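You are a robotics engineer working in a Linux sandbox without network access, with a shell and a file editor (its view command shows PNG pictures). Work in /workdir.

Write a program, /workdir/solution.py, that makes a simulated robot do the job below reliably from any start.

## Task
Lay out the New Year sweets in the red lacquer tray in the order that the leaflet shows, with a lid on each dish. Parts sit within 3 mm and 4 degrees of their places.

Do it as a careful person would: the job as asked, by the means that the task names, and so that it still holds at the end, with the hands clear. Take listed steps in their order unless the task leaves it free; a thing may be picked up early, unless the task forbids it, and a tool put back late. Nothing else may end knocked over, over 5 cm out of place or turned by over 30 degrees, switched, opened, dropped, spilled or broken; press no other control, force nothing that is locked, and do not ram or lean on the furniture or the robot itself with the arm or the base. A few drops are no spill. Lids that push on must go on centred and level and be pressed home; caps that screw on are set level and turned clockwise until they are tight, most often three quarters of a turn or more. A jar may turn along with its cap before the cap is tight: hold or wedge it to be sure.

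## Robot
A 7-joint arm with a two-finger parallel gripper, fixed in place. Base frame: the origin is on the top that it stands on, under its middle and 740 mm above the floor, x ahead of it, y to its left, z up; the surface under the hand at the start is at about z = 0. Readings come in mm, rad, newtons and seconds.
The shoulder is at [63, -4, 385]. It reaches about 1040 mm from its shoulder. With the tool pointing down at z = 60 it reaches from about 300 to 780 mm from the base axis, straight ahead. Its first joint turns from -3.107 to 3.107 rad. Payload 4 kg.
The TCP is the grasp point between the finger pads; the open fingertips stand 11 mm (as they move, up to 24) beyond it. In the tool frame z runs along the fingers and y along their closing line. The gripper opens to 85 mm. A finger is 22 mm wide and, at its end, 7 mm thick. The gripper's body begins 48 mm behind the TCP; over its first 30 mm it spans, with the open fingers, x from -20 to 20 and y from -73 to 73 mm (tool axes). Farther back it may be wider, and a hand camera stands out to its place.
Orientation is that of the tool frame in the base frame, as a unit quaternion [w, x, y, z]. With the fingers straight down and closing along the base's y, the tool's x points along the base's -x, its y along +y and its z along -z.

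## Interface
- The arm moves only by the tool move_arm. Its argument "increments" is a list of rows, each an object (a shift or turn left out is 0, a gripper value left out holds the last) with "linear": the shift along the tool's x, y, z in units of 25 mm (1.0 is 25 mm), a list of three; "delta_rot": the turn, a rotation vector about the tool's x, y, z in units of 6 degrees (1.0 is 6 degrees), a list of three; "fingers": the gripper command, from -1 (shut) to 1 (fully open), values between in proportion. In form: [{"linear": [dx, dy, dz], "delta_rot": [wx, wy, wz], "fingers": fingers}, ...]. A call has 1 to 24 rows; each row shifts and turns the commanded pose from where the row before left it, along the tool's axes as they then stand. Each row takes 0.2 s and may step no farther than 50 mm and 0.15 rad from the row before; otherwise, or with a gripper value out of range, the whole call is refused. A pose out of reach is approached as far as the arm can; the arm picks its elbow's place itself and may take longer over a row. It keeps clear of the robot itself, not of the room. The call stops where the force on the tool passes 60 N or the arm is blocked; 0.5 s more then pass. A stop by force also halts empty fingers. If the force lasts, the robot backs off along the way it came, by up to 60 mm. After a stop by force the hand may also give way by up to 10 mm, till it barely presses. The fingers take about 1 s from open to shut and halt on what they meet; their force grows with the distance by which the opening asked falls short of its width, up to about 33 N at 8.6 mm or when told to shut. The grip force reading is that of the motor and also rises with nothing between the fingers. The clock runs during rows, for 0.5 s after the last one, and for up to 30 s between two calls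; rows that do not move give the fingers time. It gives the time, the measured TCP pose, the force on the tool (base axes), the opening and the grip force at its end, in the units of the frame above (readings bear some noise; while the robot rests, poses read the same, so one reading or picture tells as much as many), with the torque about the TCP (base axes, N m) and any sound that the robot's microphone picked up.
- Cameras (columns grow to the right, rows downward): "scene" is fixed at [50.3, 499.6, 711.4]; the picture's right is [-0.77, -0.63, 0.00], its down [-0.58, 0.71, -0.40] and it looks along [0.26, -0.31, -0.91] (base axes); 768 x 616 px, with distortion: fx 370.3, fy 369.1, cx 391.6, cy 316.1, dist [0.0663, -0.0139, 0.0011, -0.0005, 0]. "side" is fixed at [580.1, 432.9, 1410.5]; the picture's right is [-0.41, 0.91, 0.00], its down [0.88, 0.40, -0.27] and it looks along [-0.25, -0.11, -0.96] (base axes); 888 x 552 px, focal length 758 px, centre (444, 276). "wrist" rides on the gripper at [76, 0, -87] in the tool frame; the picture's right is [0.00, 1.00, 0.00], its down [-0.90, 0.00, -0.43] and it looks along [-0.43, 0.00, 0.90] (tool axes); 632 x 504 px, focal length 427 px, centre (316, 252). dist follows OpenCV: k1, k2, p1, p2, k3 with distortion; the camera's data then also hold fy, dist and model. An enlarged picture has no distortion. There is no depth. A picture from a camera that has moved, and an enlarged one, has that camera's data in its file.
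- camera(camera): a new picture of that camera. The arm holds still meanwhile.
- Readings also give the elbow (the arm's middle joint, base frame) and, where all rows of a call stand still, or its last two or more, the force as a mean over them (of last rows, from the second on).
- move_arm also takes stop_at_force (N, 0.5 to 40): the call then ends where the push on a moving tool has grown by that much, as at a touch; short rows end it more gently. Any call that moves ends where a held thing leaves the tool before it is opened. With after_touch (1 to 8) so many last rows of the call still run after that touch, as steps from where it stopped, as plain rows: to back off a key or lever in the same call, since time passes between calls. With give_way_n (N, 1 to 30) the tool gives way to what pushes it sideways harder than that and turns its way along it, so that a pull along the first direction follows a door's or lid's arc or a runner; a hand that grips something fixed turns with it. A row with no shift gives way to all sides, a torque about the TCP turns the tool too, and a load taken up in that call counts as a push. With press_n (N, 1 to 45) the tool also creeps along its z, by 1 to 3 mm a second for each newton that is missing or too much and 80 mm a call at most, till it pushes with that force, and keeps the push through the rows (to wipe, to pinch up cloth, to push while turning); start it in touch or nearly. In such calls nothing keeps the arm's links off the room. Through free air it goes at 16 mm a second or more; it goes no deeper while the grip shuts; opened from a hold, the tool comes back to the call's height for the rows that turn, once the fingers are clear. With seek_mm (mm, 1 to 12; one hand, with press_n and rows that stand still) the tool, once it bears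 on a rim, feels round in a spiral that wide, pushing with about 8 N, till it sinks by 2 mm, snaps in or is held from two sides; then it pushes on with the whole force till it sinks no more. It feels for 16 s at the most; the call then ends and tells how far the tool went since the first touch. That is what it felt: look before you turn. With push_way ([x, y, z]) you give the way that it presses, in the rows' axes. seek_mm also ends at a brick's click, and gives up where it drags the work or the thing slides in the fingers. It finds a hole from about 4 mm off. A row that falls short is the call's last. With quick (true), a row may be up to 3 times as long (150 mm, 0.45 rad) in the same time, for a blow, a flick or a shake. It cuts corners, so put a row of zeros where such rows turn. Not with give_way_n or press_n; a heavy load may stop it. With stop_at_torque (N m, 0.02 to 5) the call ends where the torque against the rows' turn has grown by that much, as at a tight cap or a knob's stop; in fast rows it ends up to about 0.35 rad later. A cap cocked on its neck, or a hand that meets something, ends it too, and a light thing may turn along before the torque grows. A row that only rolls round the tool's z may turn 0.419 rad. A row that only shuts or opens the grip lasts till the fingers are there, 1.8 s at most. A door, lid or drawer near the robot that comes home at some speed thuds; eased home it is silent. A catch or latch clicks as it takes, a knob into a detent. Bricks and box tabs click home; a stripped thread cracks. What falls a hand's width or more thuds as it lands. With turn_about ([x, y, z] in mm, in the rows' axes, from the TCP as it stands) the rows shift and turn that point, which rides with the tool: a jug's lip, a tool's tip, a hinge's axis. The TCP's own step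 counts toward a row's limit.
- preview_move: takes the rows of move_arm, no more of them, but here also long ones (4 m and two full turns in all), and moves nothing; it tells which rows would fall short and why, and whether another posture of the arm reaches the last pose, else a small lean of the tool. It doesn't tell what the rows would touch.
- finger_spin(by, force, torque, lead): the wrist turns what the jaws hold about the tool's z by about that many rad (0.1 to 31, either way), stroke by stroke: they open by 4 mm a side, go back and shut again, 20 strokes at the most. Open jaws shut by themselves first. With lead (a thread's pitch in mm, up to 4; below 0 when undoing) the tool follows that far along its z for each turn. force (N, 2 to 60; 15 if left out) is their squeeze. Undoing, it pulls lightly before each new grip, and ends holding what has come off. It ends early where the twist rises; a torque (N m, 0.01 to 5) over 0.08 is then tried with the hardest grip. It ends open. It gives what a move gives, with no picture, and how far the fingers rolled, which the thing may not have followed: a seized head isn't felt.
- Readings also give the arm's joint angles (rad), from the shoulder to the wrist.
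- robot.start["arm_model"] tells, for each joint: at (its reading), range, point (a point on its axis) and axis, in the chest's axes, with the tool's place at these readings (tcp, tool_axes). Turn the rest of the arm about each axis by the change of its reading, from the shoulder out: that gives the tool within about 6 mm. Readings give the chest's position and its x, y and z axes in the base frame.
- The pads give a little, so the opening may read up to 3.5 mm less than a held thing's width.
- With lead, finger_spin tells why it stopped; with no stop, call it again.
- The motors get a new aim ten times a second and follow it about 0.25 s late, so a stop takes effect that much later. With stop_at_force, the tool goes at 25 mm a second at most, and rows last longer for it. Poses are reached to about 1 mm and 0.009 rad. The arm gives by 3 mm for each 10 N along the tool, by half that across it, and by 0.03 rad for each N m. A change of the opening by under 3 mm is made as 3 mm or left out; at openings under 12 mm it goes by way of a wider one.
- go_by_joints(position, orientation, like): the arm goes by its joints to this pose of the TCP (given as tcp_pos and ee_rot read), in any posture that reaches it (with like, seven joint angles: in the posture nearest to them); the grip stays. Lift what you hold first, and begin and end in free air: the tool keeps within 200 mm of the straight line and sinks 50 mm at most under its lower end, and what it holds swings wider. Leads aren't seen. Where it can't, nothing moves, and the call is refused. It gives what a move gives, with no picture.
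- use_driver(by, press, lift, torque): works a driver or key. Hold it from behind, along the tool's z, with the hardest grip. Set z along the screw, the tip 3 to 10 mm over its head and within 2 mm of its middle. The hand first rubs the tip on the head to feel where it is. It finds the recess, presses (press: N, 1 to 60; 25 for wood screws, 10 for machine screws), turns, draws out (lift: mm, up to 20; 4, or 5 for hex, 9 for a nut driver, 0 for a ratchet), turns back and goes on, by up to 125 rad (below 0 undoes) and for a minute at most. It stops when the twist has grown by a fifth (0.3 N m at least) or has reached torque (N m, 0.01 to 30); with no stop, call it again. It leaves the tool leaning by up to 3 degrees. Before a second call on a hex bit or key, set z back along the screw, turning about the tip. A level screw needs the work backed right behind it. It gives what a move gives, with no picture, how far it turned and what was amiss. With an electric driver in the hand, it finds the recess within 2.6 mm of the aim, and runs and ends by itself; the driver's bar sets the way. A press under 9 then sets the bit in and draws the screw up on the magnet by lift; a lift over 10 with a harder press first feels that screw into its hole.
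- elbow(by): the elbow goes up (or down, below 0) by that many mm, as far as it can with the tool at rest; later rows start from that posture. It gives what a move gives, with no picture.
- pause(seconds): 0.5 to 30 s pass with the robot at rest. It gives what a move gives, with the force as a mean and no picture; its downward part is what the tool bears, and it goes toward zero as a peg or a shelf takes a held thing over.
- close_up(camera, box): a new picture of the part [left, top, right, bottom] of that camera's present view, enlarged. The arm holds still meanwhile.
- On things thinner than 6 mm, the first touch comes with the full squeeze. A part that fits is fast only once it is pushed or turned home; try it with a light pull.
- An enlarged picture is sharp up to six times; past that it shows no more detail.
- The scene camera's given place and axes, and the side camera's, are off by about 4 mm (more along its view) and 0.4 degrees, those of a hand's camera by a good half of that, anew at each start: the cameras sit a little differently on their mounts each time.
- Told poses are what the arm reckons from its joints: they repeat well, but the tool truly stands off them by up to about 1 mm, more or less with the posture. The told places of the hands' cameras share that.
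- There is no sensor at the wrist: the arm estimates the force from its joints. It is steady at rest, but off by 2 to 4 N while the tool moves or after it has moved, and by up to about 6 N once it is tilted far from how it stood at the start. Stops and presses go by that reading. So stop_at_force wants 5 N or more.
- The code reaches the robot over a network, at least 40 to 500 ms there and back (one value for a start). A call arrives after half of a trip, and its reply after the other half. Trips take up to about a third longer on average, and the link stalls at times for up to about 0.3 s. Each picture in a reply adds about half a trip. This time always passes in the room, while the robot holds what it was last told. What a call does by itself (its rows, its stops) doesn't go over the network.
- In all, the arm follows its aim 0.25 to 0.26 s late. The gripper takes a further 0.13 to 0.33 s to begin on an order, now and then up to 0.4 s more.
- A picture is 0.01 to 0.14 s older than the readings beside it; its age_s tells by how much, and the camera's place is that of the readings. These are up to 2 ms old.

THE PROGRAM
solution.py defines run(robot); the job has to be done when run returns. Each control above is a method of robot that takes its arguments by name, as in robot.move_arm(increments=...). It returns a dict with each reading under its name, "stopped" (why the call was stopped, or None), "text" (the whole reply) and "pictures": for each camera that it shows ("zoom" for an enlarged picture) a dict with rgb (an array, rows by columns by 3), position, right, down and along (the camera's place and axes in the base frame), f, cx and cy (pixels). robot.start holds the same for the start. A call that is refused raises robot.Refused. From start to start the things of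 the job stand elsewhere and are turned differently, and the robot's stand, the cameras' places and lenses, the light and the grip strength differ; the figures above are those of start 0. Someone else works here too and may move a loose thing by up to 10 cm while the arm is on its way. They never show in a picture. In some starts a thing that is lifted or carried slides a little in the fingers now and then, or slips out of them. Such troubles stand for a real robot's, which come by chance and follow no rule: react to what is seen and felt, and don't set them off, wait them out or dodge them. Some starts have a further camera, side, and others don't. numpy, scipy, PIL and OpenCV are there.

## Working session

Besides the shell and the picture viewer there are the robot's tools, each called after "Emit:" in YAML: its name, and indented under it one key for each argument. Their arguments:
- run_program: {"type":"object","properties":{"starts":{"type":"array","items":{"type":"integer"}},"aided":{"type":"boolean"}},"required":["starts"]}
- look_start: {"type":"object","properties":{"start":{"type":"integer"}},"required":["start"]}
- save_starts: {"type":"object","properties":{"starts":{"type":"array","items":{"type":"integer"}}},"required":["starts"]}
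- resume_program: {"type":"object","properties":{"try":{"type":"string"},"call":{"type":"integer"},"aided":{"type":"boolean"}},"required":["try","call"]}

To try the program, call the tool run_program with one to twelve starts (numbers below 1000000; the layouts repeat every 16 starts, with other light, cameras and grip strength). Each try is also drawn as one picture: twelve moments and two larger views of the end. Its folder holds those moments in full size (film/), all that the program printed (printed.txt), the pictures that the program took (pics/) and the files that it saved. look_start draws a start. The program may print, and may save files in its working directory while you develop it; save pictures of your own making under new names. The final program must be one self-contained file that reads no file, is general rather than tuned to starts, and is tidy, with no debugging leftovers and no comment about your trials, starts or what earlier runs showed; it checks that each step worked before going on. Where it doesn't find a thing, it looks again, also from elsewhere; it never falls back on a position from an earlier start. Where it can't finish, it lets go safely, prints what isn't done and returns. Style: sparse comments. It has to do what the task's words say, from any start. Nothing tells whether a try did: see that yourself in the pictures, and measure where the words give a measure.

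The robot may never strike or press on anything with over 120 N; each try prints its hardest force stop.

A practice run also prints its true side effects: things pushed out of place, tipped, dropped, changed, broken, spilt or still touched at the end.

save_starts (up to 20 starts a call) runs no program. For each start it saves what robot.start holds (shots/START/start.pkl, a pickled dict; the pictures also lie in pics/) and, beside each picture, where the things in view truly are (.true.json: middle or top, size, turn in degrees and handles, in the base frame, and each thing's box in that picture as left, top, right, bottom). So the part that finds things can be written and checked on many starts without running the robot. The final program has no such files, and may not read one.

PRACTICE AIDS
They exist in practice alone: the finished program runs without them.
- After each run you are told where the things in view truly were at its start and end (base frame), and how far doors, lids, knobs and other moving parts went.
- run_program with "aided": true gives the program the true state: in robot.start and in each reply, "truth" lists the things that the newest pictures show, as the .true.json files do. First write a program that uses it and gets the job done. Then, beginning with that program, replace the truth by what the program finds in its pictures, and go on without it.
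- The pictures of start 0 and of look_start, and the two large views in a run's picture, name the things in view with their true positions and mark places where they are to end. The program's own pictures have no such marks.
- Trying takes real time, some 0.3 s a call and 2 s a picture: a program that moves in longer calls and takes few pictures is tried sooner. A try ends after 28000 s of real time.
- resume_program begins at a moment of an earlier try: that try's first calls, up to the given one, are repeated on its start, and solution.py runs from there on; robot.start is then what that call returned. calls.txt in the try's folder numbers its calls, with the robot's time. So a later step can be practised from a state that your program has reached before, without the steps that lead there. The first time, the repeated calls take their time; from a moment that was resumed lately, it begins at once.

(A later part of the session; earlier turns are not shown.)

```bash
cd /workdir; ls; ls dev dev/src 2>/dev/null; cat dev/build.sh; wc -l src/*.py dev/src/*.py 2>/dev/null
```

```text
dev
pics
runs
shots
solution.py
src
start0
dev:
a1.py
ba.pkl
build.sh
chaos.py
col.pkl
collect.py
exlib.py
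exp1.py
exp2.py
fromtruth.py
hook.py
lids.pkl
m0.png
m1.png
m2.png
m3.png
mont.py
moved.py
p1.py
p2.py
probe.py
rl.py
s1.py
s2.py
s3.py
s4.py
s5.py
s6.py
s7.py
s8.py
s9.py
shapefit.py
src_v1
t1.py
t2.py
t3.py
t4.py
t5.py
truth.py
u1.py
u2.py
u3.py
v.png
v2.png
vlib.py
w.png
#!/bin/bash
cd /workdir
cat src/a_geom.py src/b_shapes.py src/c_vision.py src/c2_find.py src/d_arm.py src/e_plan.py src/f_job.py > solution.py
[ "$1" = final ] || cat dev/hook.py >> solution.py
python -m pyflakes solution.py 2>/dev/null || python -c "import ast;ast.parse(open('solution.py').read())"
   96 src/a_geom.py
  116 src/b_shapes.py
  155 src/c2_find.py
  264 src/c_vision.py
  157 src/d_arm.py
   96 src/e_plan.py
  435 src/f_job.py
 1319 total
```

```bash
cd /workdir; cat src/a_geom.py src/b_shapes.py src/c_vision.py
```

```text
"""Lays out the New Year sweets in the lacquer tray as the leaflet shows and puts a lid on each dish.

Lengths are in mm and angles in rad. Poses are 4x4 matrices, in the base frame unless named otherwise.
A part's origin is the middle of its underside; a petal's x axis points at its curved side.
"""
from collections import Counter
from dataclasses import dataclass
from itertools import product

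import cv2
import numpy as np
from scipy import fft, ndimage
from scipy.optimize import linear_sum_assignment
from scipy.spatial.transform import Rotation

# The leaflet's steps: white at the front, the others anticlockwise from it; then the cup, then the lids.
ORDER = ("white", "orange", "green", "yellow", "blue")

FIFTH = 2 * np.pi / 5
UP = np.array([0.0, 0.0, 1.0])
DOWN = np.diag([-1.0, 1.0, -1.0, 1.0])


class Trouble(Exception):
    """A step went wrong and may be tried again."""


# ---------------------------------------------------------------- geometry

def frame(pos=(0, 0, 0), turn=(0, 0, 0)):
    T = np.eye(4)
    T[:3, :3] = cv2.Rodrigues(np.array(turn, float))[0]
    T[:3, 3] = pos
    return T


def spin(angle):
    return frame(turn=(0, 0, angle))


def inv(T):
    return np.linalg.inv(T)


def apply(T, points):
    return np.asarray(points, float) @ T[:3, :3].T + T[:3, 3]


def rotvec(T):
    return Rotation.from_matrix(T[:3, :3]).as_rotvec()


def unit(v):
    return v / (np.linalg.norm(v, axis=-1, keepdims=True) + 1e-12)


def wrap(angle, period=2 * np.pi):
    return (angle + period / 2) % period - period / 2


def bearing(v):
    return np.arctan2(v[1], v[0])


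def heading(angle):
    return np.array([np.cos(angle), np.sin(angle), 0.0])


def yaw(T):
    return np.arctan2(T[1, 0] - T[0, 1], T[0, 0] + T[1, 1])


def tilt(T):
    return np.arccos(np.clip(T[2, 2], -1, 1))


def gap(A, B):
    """Horizontal distance between two poses."""
    return np.linalg.norm(A[:2, 3] - B[:2, 3])


def raised(T, dz):
    return frame((0, 0, dz)) @ T


def stepped(T, step):
    """T shifted by step[:3] and turned about its origin by step[3:], in base axes."""
    out = frame(turn=step[3:]) @ T
    out[:3, 3] = T[:3, 3] + step[:3]
    return out


def offset(A, B):
    """The step that takes pose A to pose B."""
    return np.r_[B[:3, 3] - A[:3, 3], rotvec(B @ inv(A))]


# ---------------------------------------------------------------- shapes of the parts

TRAY_HEIGHT, TRAY_FLOOR, SLOT_RADIUS = 20.0, 10.0, 63.0
DISH_HEIGHT, DISH_WIDTH = 34.0, 57.0
CUP_HEIGHT, CUP_RADIUS = 62.0, 27.9
LID_HEIGHT, LID_LIP, LID_PLATE, KNOB_RADIUS = 23.0, 5.0, 7.2, 7.0
BOARD_TOP = 8.0
CREASE, RIM, GOLD, PALE = range(4)


def petal(inset=0.0):
    """Corners of a dish or lid, anticlockwise: six chords of the outer arc, then the inner flat."""
    a = np.linspace(-0.598, 0.598, 7)
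    corners = np.r_[np.c_[91.8 * np.cos(a) - 63.25, 91.8 * np.sin(a)], [[-28.55, 21.65], [-28.55, -21.65]]]
    out = unit(np.roll(corners, -1, 0) - corners)[:, ::-1] * (1, -1)
    before = np.roll(out, 1, 0)
    return corners - inset * (out + before) / (1 + (out * before).sum(1))[:, None]


def line(a, b, spacing=3.0):
    """Points along an edge, and its direction at each."""
    a, b = np.array(a, float), np.array(b, float)
    n = max(2, int(np.linalg.norm(b - a) / spacing))
    return a + (b - a) * ((np.arange(n) + 0.7) / (n + 0.4))[:, None], np.tile(unit(b - a), (n, 1))


def polygon(corners, z, spacing=3.0):
    sides = [line((*a, z), (*b, z), spacing) for a, b in zip(corners, np.roll(corners, -1, 0))]
    return tuple(np.concatenate(x) for x in zip(*sides))


def circle(radius, z, spacing=3.0):
    a = np.linspace(0, 2 * np.pi, int(2 * np.pi * radius / spacing), endpoint=False)
    return np.c_[radius * np.cos(a), radius * np.sin(a), np.full(len(a), z)], np.c_[-np.sin(a), np.cos(a), 0 * a]


def edge(curve, kind=CREASE, half=0.0, side=0):
    """Rows of point, direction, kind, half width and side (1: seen from outside only, -1: from inside only)."""
    return np.c_[curve[0], curve[1], np.tile([kind, half, side], (len(curve[0]), 1))]


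@dataclass
class Shape:
    name: str
    rows: np.ndarray
    outline: tuple
    height: float
    good: float
    period: float = 2 * np.pi
    barrel: tuple = None
    walls: np.ndarray = None

    @property
    def rim(self):
        return frame(UP * self.outline[0][:, 2].mean())

    def hides(self, points, eye):
        """Which points lie behind this part's body, or behind a lid's frame; all are given in the part's frame."""
        out = unit(np.roll(self.walls, -1, 0) - self.walls)[:, ::-1] * (1, -1)
        if self.name == "lid":
            through = points + (eye - points) * (LID_PLATE - points[:, 2:]) / (eye[2] - points[:, 2:])
            inset = ((out * self.walls).sum(1) - through[:, :2] @ out.T).min(1)
            return (inset > -2.5) & (inset < 8) & (points[:, 2] < LID_LIP + 1)
        normals = np.r_[np.c_[out, 0 * out[:, 0]], [UP, -UP]]
        room = np.r_[(out * self.walls).sum(1) + 1, self.height + 1, 0] - points @ normals.T
        rate = (eye - points) @ normals.T + 1e-9
        enter = np.where(rate < 0, room / rate, 0).max(1)
        leave = np.where(rate > 0, room / rate, 1).min(1)
        return np.maximum(enter, 0) < leave

    def edges(self, eye):
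        """The edges that show from this eye point, given in the part's frame."""
        rows = self.rows
        facing = (np.cross(rows[:, 3:6], UP) * unit(eye - rows[:, :3])).sum(1)
        rows = [rows[(rows[:, 8] == 0) | (facing * rows[:, 8] > 0.12)]]
        if self.barrel and np.hypot(*eye[:2]) > self.barrel[0] + 35:
            radius, low, high = self.barrel
            for sign in (-1, 1):
                foot = radius * heading(bearing(eye) + sign * np.arccos(radius / np.hypot(*eye[:2])))
                rows.append(edge(line(foot + low * UP, foot + high * UP)))
        return np.concatenate(rows)


def make_tray():
    rows = [edge(circle(96.8, 19.8, 5), GOLD, 1.7), edge(circle(30.9, 16.7), GOLD, 1.75)]
    for k in range(5):
        d = heading((k + 0.5) * FIFTH)
        rows.append(edge(line(35 * d + 16.0 * UP, 89 * d + 16.0 * UP), GOLD, 1.45))
    rows = np.concatenate(rows)
    return Shape("tray", rows, (rows[:, :3], rows[:, 3:6]), TRAY_HEIGHT, 0.75, FIFTH)


def make_dish():
    rim = polygon(petal(1.6), DISH_HEIGHT - 0.9)
    rows = [edge(rim, RIM, 1.3), edge(polygon(petal(0.15), 0, 4), side=1)]
    return Shape("dish", np.concatenate(rows), rim, DISH_HEIGHT, 0.9, walls=petal())


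def make_cup():
    rim = circle(26.4, CUP_HEIGHT - 2)
    rows = [edge(rim, GOLD, 1.6), edge(circle(CUP_RADIUS, 0.3), side=1)]
    walls = circle(CUP_RADIUS, 0, 11)[0][:, :2]
    return Shape("cup", np.concatenate(rows), rim, CUP_HEIGHT, 0.78, 0.0, (CUP_RADIUS, 6, CUP_HEIGHT - 8), walls)


def make_lid():
    rim = polygon(petal(1.05), LID_PLATE)
    rows = [edge(rim, GOLD, 1.0), edge(polygon(petal(5.0), LID_LIP, 4), PALE, 0.8),
            edge(circle(KNOB_RADIUS - 0.5, LID_HEIGHT - 2.2, 2), side=-1)]
    return Shape("lid", np.concatenate(rows), rim, LID_HEIGHT, 0.88, barrel=(KNOB_RADIUS, 9, 19), walls=petal())


TRAY, DISH, CUP, LID = make_tray(), make_dish(), make_cup(), make_lid()

SHAPES = {**dict.fromkeys(ORDER, DISH), "cup": CUP, "lid": LID}

# ---------------------------------------------------------------- seeing

CAMERA = np.array([[0, -0.9023, -0.4311, 75.8], [1, 0, 0, 0], [0, -0.4311, 0.9023, -86.9], [0, 0, 0, 1]])
# How far a fit may stray in x, y, z and about them.
LOOSE, LEVEL = (30, 30, 8, 0.2, 0.2, 0.5), (30, 30, 8, 1e-4, 1e-4, 0.5)


def fingertip(width):
    """How far the fingertips stand beyond the TCP at this opening."""
    return np.sqrt(57 ** 2 - ((width - 12.6) / 2) ** 2) - 32.7


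def finger_blocks(width):
    """Corners of convex blocks that cover the fingers, in the tool frame."""
    w, tip = width / 2, fingertip(width)
    pad = list(product((-11, 11), (w, w + 7.5), (tip - 38, tip)))
    back = list(product((-8, 8), (w + 7, w + 14), (tip - 38, tip - 6)))
    links = list(product((-15, 15), (w + 1, w + 19), (tip - 37,))) + list(product((-20, 20), (0.5 * w, w + 45), (tip - 66,)))
    knuckle = list(product((-14, 14), (w + 14, w + 42), (tip - 66, tip - 41)))
    return [np.array(block) * (1, side, 1) for block in (pad, back, links, knuckle) for side in (-1, 1)]


def lookup(image, uv):
    uv = uv.astype(np.float32)
    return cv2.remap(image, uv[..., 0], uv[..., 1], cv2.INTER_LINEAR)


def yellowness(rgb):
    return (rgb[..., 1] - rgb[..., 2]) / (rgb[..., 1] + rgb[..., 2] + 30)


@dataclass
class Match:
    """Edge points of a part against a picture: the misses in mm and how they change with the poses."""
    miss: np.ndarray
    weight: np.ndarray
    by_part: np.ndarray
    by_camera: np.ndarray
    hit: np.ndarray
    share: float


class View:
    """A picture of the hand's camera; mount is that camera's deviation from its told place."""

    def __init__(self, picture, width, mount):
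        self.rgb = picture["rgb"]
        self.image = cv2.GaussianBlur(self.rgb.astype(np.float32), (0, 0), 0.6)
        self.f, self.centre = picture["f"], np.array([picture["cx"], picture["cy"]]) - 0.5
        axes = Rotation.from_matrix(np.c_[picture["right"], picture["down"], picture["along"]])
        self.told = frame(picture["position"], axes.as_rotvec())
        self.tool = self.told @ inv(CAMERA)
        self.width = width
        self.calibrate(mount)

    def calibrate(self, mount):
        self.mount = mount
        self.free = np.zeros(self.rgb.shape[:2], np.uint8)
        self.free[3:-3, 3:-3] = 1
        for block in finger_blocks(self.width):
            hull = cv2.convexHull(self.project(apply(self.tool, block)).round().astype(np.int32))
            cv2.fillConvexPoly(self.free, hull, 0)
        self.free = cv2.erode(self.free, np.ones((7, 7), np.uint8))

    @property
    def pose(self):
        return self.told @ self.mount

    @property
    def eye(self):
        return self.pose[:3, 3]

    def project(self, points):
        c = apply(inv(self.pose), points)
        return self.f * c[..., :2] / np.maximum(c[..., 2:], 5) + self.centre

    def rays(self, uv):
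        return unit(np.c_[(uv - self.centre) / self.f, np.ones(len(uv))]) @ self.pose[:3, :3].T

    def shows(self, points):
        return lookup(self.free, self.project(points)[None])[0] > 0

    def colours(self, points):
        return lookup(self.image, self.project(points)[None])[0][self.shows(points)]

    def match(self, shape, pose, spread, others=()):
        """Looks across each edge of the part for the likeliest picture edge within a few times spread."""
        rows = shape.edges(apply(inv(pose), self.eye))
        points = apply(pose, rows[:, :3])
        seen = self.shows(points)
        for body, at in others:
            seen &= ~body.hides(apply(inv(at), points), apply(inv(at), self.eye))
        if seen.sum() < 12:
            return None
        rows, points = rows[seen], points[seen]
        way, kind = rows[:, 3:6] @ pose[:3, :3].T, rows[:, 6]
        local = apply(inv(self.pose), points)
        scale = self.f / local[:, 2]
        uv = self.project(points)
        along = unit(self.project(points + way) - uv)
        across = along[:, ::-1] * (-1, 1)
        outward = ((self.project(points + np.cross(way, pose[:3, 2])) - uv) * across).sum(1)
        half = np.hypot(rows[:, 7] * np.where((kind == RIM) | (kind == PALE), outward, scale), 0.6) * (kind != CREASE)

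        reach = int(max(2.5 * spread, 3.0) * scale.mean()) + 2
        steps = np.arange(-reach, reach + 1.0)

        def profile(shift):
            at = uv[:, None] + across[:, None] * (steps + np.reshape(shift, (-1, 1)))[..., None]
            return sum(lookup(self.image, at + k * along[:, None]) for k in (-1.5, 0, 1.5)) / 3

        left, right = (np.linalg.norm(profile(s * half + 0.8) - profile(s * half - 0.8), axis=2) for s in (-1, 1))
        slope = np.sqrt((left + 4) * (right + 4)) - 4
        if (kind == PALE).any():
            ridge = 2 * profile(0)[..., 2] - profile(half + 1.2)[..., 2] - profile(-half - 1.2)[..., 2]
            slope = np.where(kind[:, None] == PALE, np.maximum(ridge, 0), slope)
        strength = slope / (slope + 20)
        if (kind == GOLD).any():
            beside = np.maximum(yellowness(profile(half + 1.5)), yellowness(profile(-half - 1.5)))
            gilt = np.clip(0.6 + 5 * (yellowness(profile(0)) - beside), 0.3, 1.2)
            strength *= np.where(kind[:, None] == GOLD, gilt, 1)
        if (kind == RIM).any():
            top, inside = profile(0).max(2), profile(-np.sign(outward) * (half + 1.5)).max(2)
            strength *= np.where(kind[:, None] == RIM, np.clip(0.8 + 3 * (top - inside) / (top + inside + 30), 0.35, 1.1), 1)
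        peak = np.zeros(slope.shape, bool)
        peak[:, 1:-1] = (slope[:, 1:-1] > slope[:, :-2]) & (slope[:, 1:-1] >= slope[:, 2:])
        mm = steps / scale[:, None]
        window = np.exp(-0.5 * (mm / max(spread, 0.8 / scale.mean())) ** 2)
        k, i = np.clip((strength * peak * window).argmax(1), 1, len(steps) - 2), np.arange(len(uv))
        a, b, c = (np.log(slope[i, k + d] + 4) for d in (-1, 0, 1))
        miss = (steps[k] + np.clip(0.5 * (a - c) / np.minimum(a - 2 * b + c, -1e-6), -0.5, 0.5)) / scale
        weight = strength[i, k] * peak[i, k]
        rival = (strength * (np.abs(mm) < 3)).max(1)
        hit = np.clip(weight / np.maximum(rival, 0.3), 0, 1) * (np.abs(miss) < 0.35 + 0.5 / scale)

        pull = np.c_[across, -(across * local[:, :2]).sum(1) / local[:, 2]]
        world = pull @ self.pose[:3, :3].T
        return Match(miss, weight / (1.1 + 2.2 / scale) ** 2, np.c_[world, np.cross(points - pose[:3, 3], world)],
                     -np.c_[pull, np.cross(local, pull)], hit, seen.mean())


def robust_step(jacobian, miss, weight, spread, drift, sigmas):
    """Least squares step with outliers damped, held to a prior that lies drift away."""
    step = np.zeros(jacobian.shape[1])
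    stiff = 1 / np.asarray(sigmas, float) ** 2
    for width in (2.0, 1.0, 0.7):
        w = weight / (1 + ((miss - jacobian @ step) / (width * spread)) ** 2) ** 2
        step = np.linalg.solve(jacobian.T @ (jacobian * w[:, None]) + np.diag(stiff), jacobian.T @ (w * miss) + stiff * drift)
    return step


@dataclass
class Fit:
    pose: np.ndarray
    score: float = 0.0
    share: float = 0.0


def fit(shape, start, views, spread, sigmas, prior=None, others=()):
    """Draws a part's edges onto those in the views. sigmas tell how far it may stray from prior."""
    pose, prior = start, start if prior is None else prior
    spreads = [spread]
    while spreads[-1] > 0.5:
        spreads.append(max(0.5, spreads[-1] * 0.7))
    for s in [spread] + spreads + [0.5, None]:
        found = [m for m in (v.match(shape, pose, s or 0.5, others) for v in views) if m]
        if not found:
            return Fit(pose)
        if s:
            stacked = (np.concatenate([getattr(m, key) for m in found]) for key in ("by_part", "miss", "weight"))
            pose = stepped(pose, robust_step(*stacked, s, offset(pose, prior), sigmas))
    return Fit(pose, np.concatenate([m.hit for m in found]).mean(), max(m.share for m in found))


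def best_of(fits):
    return max(fits, key=lambda f: f.score)


def levelled(T):
    return frame(T[:3, 3]) @ spin(yaw(T))


def refine(shape, guesses, views, spread, sigmas, prior=None, others=(), tries=12):
    """The best fit from the guesses and from scattered starts, as false edges lie close to the true ones."""
    best = best_of(fit(shape, g, views, spread, sigmas, prior, others) for g in guesses)
    prior = best.pose if prior is None else prior
    chance = np.random.default_rng(0)
    for k in range(8 * tries):
        if k >= tries and best.score > shape.good:
            break
        size = spread * (0.3, 0.6, 1.0)[k % 3]
        shift = chance.normal(0, 1.3, 3) + chance.normal(0, 2) * unit(best.pose[:3, 3] - views[0].eye)
        nudge = np.clip(size * np.r_[shift, chance.normal(0, (0.045, 0.045, 0.015))], np.multiply(sigmas, -2), np.multiply(sigmas, 2))
        start = stepped(best.pose @ shape.rim, nudge) @ inv(shape.rim)
        best = best_of([best, fit(shape, start, views, max(size, 1.0), sigmas, prior, others)])
    return best


def settle(shape, guesses, views, spread, others=()):
    """Fits a part that rests on something; it counts as level unless a tilt fits clearly better."""
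    free = refine(shape, guesses, views, spread, LOOSE, None, others)
    level = levelled(free.pose @ shape.rim) @ inv(shape.rim)
    level = refine(shape, [level], views, 1.5, LEVEL, None, others, 2)
    return level if level.score > free.score - 0.04 else free


def track(shape, guess, view, sigmas, others=(), loose=LOOSE):
    """Fits a part close to the guess, unless it fits clearly better elsewhere."""
    near = best_of(fit(shape, guess, [view], spread, sigmas, guess, others) for spread in (0.7, 1.2, 2.0))
    if near.score > shape.good:
        return near
    far = refine(shape, [guess], [view], 3, loose, guess, others, 6)
    return far if far.score > near.score + 0.12 else near


def calibrate(pose, views, mount):
    """Finds the camera's true mount (changed in place) and the tray's pose from views all round the tray."""
    sigmas = np.r_[[3.0] * 3, [0.005] * 3, 50, 50, 0.3, 0.001, 0.001, 1]
    level = frame(pose[:3, 3] * (1, 1, 0)) @ spin(yaw(pose))
    for s in (4, 3, 2, 2, 1.4, 1, 0.7, 0.5, 0.5):
        found = [m for m in (v.match(TRAY, pose, s) for v in views) if m]
        jacobian = np.concatenate([np.c_[m.by_camera, m.by_part] for m in found])
        miss, weight = (np.concatenate([getattr(m, key) for m in found]) for key in ("miss", "weight"))
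        step = robust_step(jacobian, miss, weight / 2.6, s, np.r_[-offset(np.eye(4), mount), offset(pose, level)], sigmas)
        mount[:] = mount @ frame(step[:3], step[3:6])
        pose = stepped(pose, step[6:])
    return Fit(pose, np.concatenate([m.hit for m in found]).mean(), 1.0)


def top_view(view, centre, half, z, pitch):
    """The picture as it would look from straight above on the level z, with its mask and its grid."""
    axis = np.arange(-half, half + pitch / 2, pitch)
    x, y = np.meshgrid(axis + centre[0], axis + centre[1], indexing="ij")
    grid = np.dstack([x, y, np.full(x.shape, z)])
    uv = view.project(grid)
    blur = 0.4 * pitch * view.f / np.linalg.norm(view.eye - (*centre[:2], z))
    return lookup(cv2.GaussianBlur(view.image, (0, 0), max(blur, 0.3)), uv), lookup(view.free, uv) > 0, grid


def search(view, shape, foot, centre, half, count, pitch=1.5):
    """Level poses near centre, with the underside at foot, at which the part's outline fits the picture best."""
    points, ways = shape.outline
    size = int(np.abs(points[:, :2]).max() * 1.1 / pitch) + 2
    image, free, grid = top_view(view, centre, half + size * pitch, foot + points[:, 2].mean(), pitch)
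    slope = cv2.Sobel(image, cv2.CV_32F, 0, 1) + 1j * cv2.Sobel(image, cv2.CV_32F, 1, 0)
    tensor = (slope ** 2).sum(2) / 64
    power = np.sqrt(np.abs(tensor))
    n = fft.next_fast_len(len(image))
    spectrum = fft.fft2(ndimage.gaussian_filter(free * tensor / (power * (power + 8) + 1e-6), 0.8).astype(np.complex64), (n, n))
    best, best_angle = np.zeros((n, n), np.float32), np.zeros((n, n))
    for angle in np.arange(0, shape.period + 1e-3, 2.2 * pitch / (size * pitch)):
        cells = np.round(apply(spin(angle), points)[:, :2] / pitch).astype(int)
        stencil = np.zeros((n, n), np.complex64)
        np.add.at(stencil, tuple(cells.T), -np.exp(2j * (bearing(ways.T) + angle)) / len(points))
        score = fft.ifft2(spectrum * fft.fft2(stencil).conj()).real
        best_angle[score > best] = angle
        best = np.maximum(best, score)
    inner = slice(size, len(image) - size)
    best, best_angle, grid = best[inner, inner], best_angle[inner, inner], grid[inner, inner]
    peaks = np.argwhere(best == ndimage.maximum_filter(best, int(14 / pitch)))
    peaks = sorted(map(tuple, peaks), key=lambda p: -best[p])[:count]
    return [Fit(frame((*grid[p][:2], foot)) @ spin(best_angle[p]), best[p]) for p in peaks]
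```

```bash
cd /workdir; cat src/c2_find.py src/d_arm.py src/e_plan.py
```

```text
# ---------------------------------------------------------------- finding things

# Log red/green and log green/blue of what is in a part, then of its rim.
TINTS = {"white": (0.17, -0.02, 0.03, 0.04), "orange": (0.5, 0.9, 0.48, 0.5), "green": (-0.13, 0.33, -0.27, 0.28),
         "yellow": (0.13, 0.43, 0.1, 0.6), "blue": (0.72, 0.0, -0.17, -0.27), "cup": (0.09, 0.22, 0.22, 0.85)}
TRUG_HEIGHT, LEAFLET_HEIGHT = 90.0, 270.0


@dataclass(eq=False)
class Part:
    name: str
    shape: Shape
    pose: np.ndarray


def tint(rgb):
    return -np.diff(np.log(rgb + 8), axis=-1)


def identify(shape, pose, views):
    """The name of the part at this pose, told by its colours and texture, or None if it looks like none."""
    rim = shape.outline[0]
    floor = apply(pose, np.concatenate([rim * (s, s, 1) - (0, 0, 0 if shape is LID else 4) for s in (0.45, 0.55, 0.65)]))
    knob = apply(pose, np.concatenate([circle(r, LID_HEIGHT - 4, 1.5)[0] for r in (3, 5.5)]))
    traits = []
    for view in views:
        seen = view.shows(floor)
        if seen.mean() > 0.5 and view.shows(apply(pose, rim)).mean() > 0.3:
            here, *beside = (lookup(view.image, view.project(floor[seen] + d)[None])[0] for d in (0, (3, 0, 0), (0, 3, 0)))
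            grain = np.median(sum(np.abs(c - here).sum(1) for c in beside) / (here.sum(1) + 30))
            fill = np.median(here, 0)
            spot = np.abs(lookup(view.image, view.project(knob)[None])[0] - fill).sum(1).mean() / (fill.sum() + 30)
            traits.append([grain, spot, *tint(fill), *tint(np.median(view.colours(apply(pose, rim)), 0))])
    if not traits:
        return None
    grain, spot, *tints = np.median(traits, 0)
    if shape is LID:
        clear = grain < 0.1 and np.abs(tints[:2]).max() < 0.35
        return "lid" if spot > 0.1 and (clear or pose[2, 3] > 25) else None
    misfit = {name: np.linalg.norm(np.subtract(tints, TINTS[name]) * (1, 1, 0.4, 0.4))
              for name in (ORDER if shape is DISH else ["cup"])}
    name = min(misfit, key=misfit.get)
    return name if grain > 0.1 and misfit[name] < (0.45 if shape is DISH else 0.25) else None


def showing(views, shape, pose):
    return [v for v in views if v.shows(apply(pose, shape.outline[0])).mean() > 0.45]


def same_spot(a, b):
    return a.shape is b.shape and np.linalg.norm((a.pose @ a.shape.rim - b.pose @ b.shape.rim)[:3, 3] * (1, 1, 2)) < 28


def find_parts(views, wanted, known):
    """The best sightings of the wanted names, apart from the known parts."""
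    sightings = []
    for shape, least in ((DISH, 0.7), (LID, 0.55), (CUP, 0.5)):
        if not any(SHAPES[name] is shape for name in wanted):
            continue
        hints = [f for v in views for f in search(v, shape, BOARD_TOP, v.eye, 0.82 * v.eye[2], 18, 2.0) if f.score > 0.33]
        tried = []
        for hint in sorted(hints, key=lambda f: -f.score):
            near = showing(views, shape, hint.pose)
            if not near or sum(gap(hint.pose, T) < 25 for T in tried) > 2:
                continue
            if any(score > 0.8 and gap(hint.pose, part.pose) < 35 for score, part in sightings):
                continue
            tried.append(hint.pose)
            rough = fit(shape, hint.pose, near, 4, LOOSE)
            if rough.score > 0.3 and identify(shape, rough.pose, near) in wanted:
                fine = refine(shape, [rough.pose], near, 3, LOOSE, tries=2)
                name = identify(shape, fine.pose, near)
                if fine.score > least and name in wanted:
                    sightings.append((fine.score + 0.03 * len(near), Part(name, shape, fine.pose)))
    parts = []
    for _, part in sorted(sightings, key=lambda s: -s[0]):
        if sum(p.name == part.name for p in parts) < wanted.count(part.name) and not any(same_spot(part, p) for p in [*parts, *known]):
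            parts.append(part)
    return parts


def triangulate(views):
    """Points in space of the features that neighbouring views share."""
    sift, points = cv2.SIFT_create(), [np.zeros((0, 3))]
    features = [sift.detectAndCompute(cv2.cvtColor(v.rgb, cv2.COLOR_RGB2GRAY), v.free) for v in views]
    for a, b, (keys_a, marks_a), (keys_b, marks_b) in zip(views, views[1:], features, features[1:]):
        if min(len(keys_a), len(keys_b)) < 2:
            continue
        pairs = [m for m, n in cv2.BFMatcher().knnMatch(marks_a, marks_b, k=2) if m.distance < 0.85 * n.distance]
        if pairs:
            u = a.rays(np.array([keys_a[m.queryIdx].pt for m in pairs]))
            w = b.rays(np.array([keys_b[m.trainIdx].pt for m in pairs]))
            normal = np.cross(u, w)
            along = (np.cross(b.eye - a.eye, w) * normal).sum(1) / ((normal ** 2).sum(1) + 1e-9)
            points.append((a.eye + u * along[:, None])[np.abs(unit(normal) @ (b.eye - a.eye)) < 2.5])
    return np.concatenate(points)


def find_leaflet(views):
    """The leaning leaflet: a frame on its lower edge with x to the back, its half width and its slope. Or None."""
    points = triangulate(views)
    points = points[(points[:, 2] > 45) & (points[:, 2] < LEAFLET_HEIGHT)]
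    if len(points) < 15:
        return None
    chance, best = np.random.default_rng(0), np.zeros(len(points), bool)
    for a, b, c in points[chance.integers(len(points), size=(2000, 3))]:
        normal = unit(np.cross(b - a, c - a))
        on = np.abs((points - a) @ normal) < 3
        if 0.35 < abs(normal[2]) < 0.8 and on.sum() > best.sum():
            best = on
    if best.sum() < 15:
        return None
    points = points[best]
    middle = points.mean(0)
    normal = np.linalg.svd(points - middle, full_matrices=False)[2][2]
    back = heading(bearing(-normal * np.sign(normal[2])))
    slope = np.hypot(*normal[:2]) / abs(normal[2])
    foot = frame(middle - middle[2] * (UP + back / slope)) @ spin(bearing(back))
    low, high = np.percentile(apply(inv(foot), points)[:, 1], (1, 99))
    return foot @ frame((0, (low + high) / 2, 0)), max(215, (high - low) / 2 + 30), slope


PITCH = 3.0
GRID = np.dstack(np.meshgrid(np.arange(-300, 950, PITCH), np.arange(-900, 950, PITCH), [0.0], indexing="ij"))


def cells(points):
    return np.clip(np.round((points[..., :2] - GRID[0, 0, :2]) / PITCH).astype(np.int32), 0, np.int32(GRID.shape[:2]) - 1)


def find_trug(views):
    """Where on the grid something large and blue stands."""
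    blue, other = np.zeros((2, *GRID.shape[:2]), bool)
    for view in views:
        uv = view.project(GRID + (TRUG_HEIGHT - 4) * UP)
        seen, bluish = lookup(view.free, uv) > 0, tint(lookup(view.image, uv)).sum(2) < -0.25
        blue |= seen & bluish
        other |= seen & ~bluish
    labels, count = ndimage.label(blue & ~other)
    large = np.isin(labels, 1 + np.flatnonzero(np.bincount(labels.ravel(), minlength=count + 1)[1:] * PITCH ** 2 > 4000))
    return cv2.morphologyEx(large.astype(np.uint8), cv2.MORPH_CLOSE, np.ones((41, 41), np.uint8)) > 0


def fixed_heights(leaflet, trug):
    """Heights over the grid of all that is not to be handled, with room round the robot's own stand."""
    x, y = GRID[..., 0], GRID[..., 1]
    heights = np.maximum(TRUG_HEIGHT * trug, 115.0 * ((x < 115) & (x > -115) & (y > -165) & (y < 225)))
    heights[(np.hypot(x - 60, y) < 70) | (np.hypot(x + 57, y - 160) < 60)] = 600
    if leaflet:
        foot, half, slope = leaflet
        back, side, _ = apply(inv(foot), GRID).transpose(2, 0, 1)
        heights = np.maximum(heights, back * slope * (back * slope < LEAFLET_HEIGHT + 10) * (np.abs(side) < half))
    return heights.astype(np.float32)


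# ---------------------------------------------------------------- the arm

SHOULDER = np.array([60.0, 0.0, 385.0])
UPPER_ARM, FOREARM, WRIST_BACK = 420.0, 314.0, 309.5
NEAREST, FARTHEST = 251.0, 729.0
LOOK_DOWN = 0.445
FELL_SHORT = "the arm fell short"


def tool_pose(pos, psi, lean=0.0):
    """Fingers down with the camera's side towards psi + pi; a positive lean lifts the camera's side."""
    return frame(pos) @ spin(psi) @ frame(turn=(0, lean, 0)) @ DOWN


def wrist(T):
    return T[:3, 3] - WRIST_BACK * T[:3, 2] - SHOULDER


def split(T):
    """A tool pose's turn about the vertical, and its lean after that turn as a rotation vector."""
    upright = T @ DOWN
    psi = yaw(upright)
    return psi, rotvec(spin(-psi) @ upright)


def roll(T):
    """Roughly the last joint's angle at this pose."""
    return wrap(yaw(T @ DOWN) - bearing(wrist(T)) + np.pi)


def reach_limits(height):
    """Least and greatest level distance of the wrist from the shoulder; the upper arm always leans forward."""
    def across(radius, dz):
        return np.sqrt(max(radius ** 2 - dz ** 2, 0))
    return max(across(NEAREST, height), 95 + across(FOREARM, 408 - height)), across(FARTHEST, height)


def reach_margin(T):
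    w = wrist(T)
    least, most = reach_limits(w[2])
    return min(np.hypot(*w[:2]) - least, most - np.hypot(*w[:2]))


def wrist_bend(T):
    """The angle between the tool and the forearm; where it vanishes, the wrist's joints drift."""
    w = wrist(T)
    span = np.linalg.norm(w)
    slope = np.arcsin(w[2] / span) - np.arccos(np.clip((FOREARM ** 2 + span ** 2 - UPPER_ARM ** 2) / (2 * FOREARM * span), -1, 1))
    return np.arccos(np.clip((np.cos(slope) * heading(bearing(w)) + np.sin(slope) * UP) @ T[:3, 2], -1, 1))


def within_reach(T):
    """T, shifted level as far as the arm's range needs."""
    w = wrist(T)
    level = np.hypot(*w[:2])
    return frame(heading(bearing(w)) * (np.clip(level, *reach_limits(w[2])) - level)) @ T


class Arm:
    def __init__(self, robot):
        self.robot = robot
        self.reply = robot.start
        self.aim = self.pose
        self.opening = 85.0

    @property
    def pose(self):
        w, x, y, z = self.reply["ee_rot"]
        return frame(self.reply["tcp_pos"], Rotation.from_quat([x, y, z, w]).as_rotvec())

    @property
    def width(self):
        return self.reply["width"]

    def follow(self, poses, **options):
        """Runs through the poses, one a row. Returns why it stopped early, or None."""
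        for first in range(0, len(poses), 24):
            rows, at = [], self.aim
            for T in poses[first:first + 24]:
                step = inv(at) @ T
                rows.append({"linear": (step[:3, 3] / 25).tolist(),
                             "delta_rot": (rotvec(step) / np.radians(6)).tolist(),
                             "fingers": self.opening / 42.5 - 1})
                at = T
            self.reply = self.robot.move_arm(increments=rows, **options)
            # The joints stop a little off their aim; the next move makes up for most of that.
            miss = offset(at, self.pose)
            self.aim = stepped(at, miss * [0.8, 0.8, 0.8, 0.4, 0.4, 0.4])
            short = np.linalg.norm(miss[:3]) > 8 or np.linalg.norm(miss[3:]) > 0.06
            if self.reply["stopped"] or short:
                self.aim = self.pose
                return self.reply["stopped"] or FELL_SHORT
        return None

    def path(self, start, goal, bulge=None):
        """Poses on a straight way, or on an arc round the shoulder that swerves by bulge and suits the last joint."""
        (psi0, lean0), (psi1, lean1) = split(start), split(goal)
        joint = self.reply["joint angles"][6]
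        now = joint + wrap(roll(start) - joint)
        swing = bearing(wrist(goal)) - bearing(wrist(start))
        turn = wrap(psi1 - psi0)
        if bulge is not None and abs(now + turn - swing) > np.pi + 0.15:
            turn -= 2 * np.pi * np.sign(now + turn - swing)

        def at(s):
            pos = start[:3, 3] + s * (goal[:3, 3] - start[:3, 3])
            if bulge is not None:
                a, b = start[:3, 3] - SHOULDER, goal[:3, 3] - SHOULDER
                radius = (1 - s) * np.hypot(*a[:2]) + s * np.hypot(*b[:2])
                aside = bulge * np.sqrt(4 * s * (1 - s)) * heading(bearing(b - a) + np.pi / 2)
                pos[:2] = (SHOULDER + radius * heading((1 - s) * bearing(a) + s * bearing(b)) + aside)[:2]
            return frame(pos) @ spin(psi0 + s * turn) @ frame(turn=lean0 + s * (lean1 - lean0)) @ DOWN
        return [within_reach(at(s)) for s in np.linspace(0, 1, 41)[1:]]

    def glide(self, poses, speed, **options):
        """Runs along a dense chain of poses at up to speed mm a row, starting and ending gently."""
        poses = [self.aim] + list(poses)
        steps = np.array([offset(a, b) for a, b in zip(poses, poses[1:])])
        cost = np.maximum(np.linalg.norm(steps[:, :3], axis=1) / speed, np.linalg.norm(steps[:, 3:], axis=1) / 0.14)
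        total = np.r_[0, np.cumsum(cost + 1e-9)]
        pace = np.ones(int(total[-1]) + 2)
        pace[[0, -1]] = 0.5
        rows = []
        for s in np.cumsum(pace) / pace.sum() * total[-1]:
            k = min(np.searchsorted(total, s) - 1, len(steps) - 1)
            rows.append(stepped(poses[k], steps[k] * (s - total[k]) / (total[k + 1] - total[k])))
        return self.follow(rows, **options)

    def move(self, goal, speed=40.0, **options):
        return self.glide(self.path(self.aim, goal), speed, **options)

    @property
    def twist(self):
        """How far the arm's joints are turned out of its upright plane."""
        return max(abs(self.reply["joint angles"][k]) for k in (2, 4))

    def lift_elbow(self):
        if self.twist > (0.4 if abs(self.reply["joint angles"][6]) < 2.5 else 1.3):
            self.reply = self.robot.elbow(by=300)

    def untangle(self):
        """Brings a twisted arm back to its usual posture, high up and well away from the robot."""
        self.lift_elbow()
        if self.twist > 1.3:
            self.move(within_reach(raised(self.aim, max(0, 380 - self.aim[2, 3]))))
            way = np.clip(bearing(self.pose[:3, 3] - SHOULDER), -1.2, 0.8)
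            T = tool_pose(SHOULDER + 430 * heading(way), way + np.pi)
            x, y, z, w = Rotation.from_matrix(T[:3, :3]).as_quat()
            self.reply = self.robot.go_by_joints(position=T[:3, 3].tolist(), orientation=[w, x, y, z],
                                                 like=[way, 0.3, 0, 1.6, 0, 1.2, 0])
            self.aim = self.pose

    def grip(self, opening):
        self.opening = float(np.clip(opening, 0, 85))
        self.follow([self.aim])


# ---------------------------------------------------------------- choosing grasps and ways

@dataclass
class Grasp:
    """A way to take a part: the width between the pads, the play on each side, and where on it the fingertips go."""
    width: float
    play: float
    tips: tuple
    turns: tuple
    cost: float = 0.0

    @property
    def opening(self):
        return self.width + 2 * self.play

    def filled(self, width):
        """Whether the fingers hold the part when they stand this far apart."""
        return abs(width + 0.5 - self.width) < min(3.5, 0.55 * self.width)


ROUND, ACROSS = tuple(np.arange(24) * np.pi / 12), (-np.pi / 2, np.pi / 2)
LEANS = np.linspace(-0.5, 0.5, 21)
# A dish with no room round it is taken by one wall, above its sweets.
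GRASPS = {"dish": [Grasp(DISH_WIDTH, 5.5, (0, 0, 21), ACROSS),
                   Grasp(3.4, 6.0, (-27.0, 0, 26.5), ACROSS, 7.0), Grasp(4.2, 6.0, (26.8, 0, 26.5), ACROSS, 8.0)],
          "cup": [Grasp(2 * CUP_RADIUS, 7.0, (0, 0, CUP_HEIGHT - 20), ROUND)],
          "lid": [Grasp(2 * KNOB_RADIUS, 8.0, (0, 0, LID_PLATE + 3.5), ROUND)]}
# Points on the camera's lines of sight to a held part, in the tool frame.
SIGHT = np.array([CAMERA[:3, 3] * (1 - s) + np.multiply((x, y, 20), s)
                  for x, y, s in product((0, 25, 50), (-40, 0, 40), (0.2, 0.35, 0.5, 0.65))])


def hand_points(width):
    """Points on the fingers, the gripper, its camera and the wrist, in the tool frame."""
    body = list(product((-22, 22), (-45, 45), (-48, -80)))
    camera = list(product((55, 104), (-24, 24), (-74, -122)))
    blocks = finger_blocks(width) + [np.array(body), np.array(camera)]
    points = [np.unique((b[:, None] + b).reshape(-1, 3) / 2, axis=0) for b in blocks]
    return np.concatenate(points + [circle(r, z, 20)[0] for r, z in ((45, -85), (48, -135), (80, -190), (55, -250), (55, -310))])


def holds(shape, grasp):
    """The tool poses, in the part's frame, at which it may be held, and what each costs."""
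    poses, costs = [], []
    for psi, lean in product(grasp.turns, LEANS):
        tips = grasp.tips + (9 if shape is LID else 4) * abs(np.sin(lean)) * UP
        poses.append(tool_pose(tips, psi, lean) @ frame(-fingertip(grasp.width) * UP))
        costs.append(grasp.cost + 6 * abs(lean))
    return np.array(poses), np.array(costs)


def body_points(shape):
    return np.r_[shape.outline[0] * (1, 1, 0), shape.outline[0]][::3]


def cover(points, value=1.0):
    """The grid with this value all over the outline of the points."""
    blank = np.zeros(GRID.shape[:2], np.float32)
    return cv2.fillConvexPoly(blank, cv2.convexHull(cells(points)[:, ::-1].copy()), float(value))


def spread_out(poses, points):
    """The grid cells and heights of these tool points, for each of the tool poses."""
    poses = np.array(poses)
    world = points @ poses[:, :3, :3].transpose(0, 2, 1) + poses[:, None, :3, 3]
    return tuple(cells(world).transpose(2, 0, 1)), world[..., 2]


class Relief:
    """A height map, widened by several margins."""

    def __init__(self, heights):
        self.heights, self.levels = heights, []
        for margin, weight in ((0, 12.0), (6, 2.0), (12, 0.6), (21, 0.2)):
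            size = 2 * int(margin / PITCH) + 1
            wide = cv2.dilate(heights, cv2.getStructuringElement(cv2.MORPH_ELLIPSE, (size, size)))
            self.levels.append((np.where(wide > 0, wide + margin, -50), weight))

    def crowding(self, poses, points):
        """How badly these tool points come near things, for each of the tool poses."""
        where, z = spread_out(poses, points)
        return sum(weight * np.sqrt((z < level[where]).sum(1)) for level, weight in self.levels)

    def overflight(self, poses, points, ground):
        """Over how long a stretch of the way these tool points are above things, or beyond the known ground."""
        where, _ = spread_out(poses, points)
        risk = np.minimum(1, 5 * (self.heights[where] > 0).mean(1)) + 4 * (1 - ground[where]).mean(1)
        return sum(r * gap(a, b) for r, a, b in zip(risk, poses, poses[1:]))


def strain(T):
    """How near the arm comes to the end of its reach or of its last joint at this pose."""
    margin = min(reach_margin(T), reach_margin(raised(T, 40)))
    return max(0, 20 - margin) * 0.12 + max(0, -margin) * 4 + max(0, abs(roll(T)) - 2.5) * 3
```

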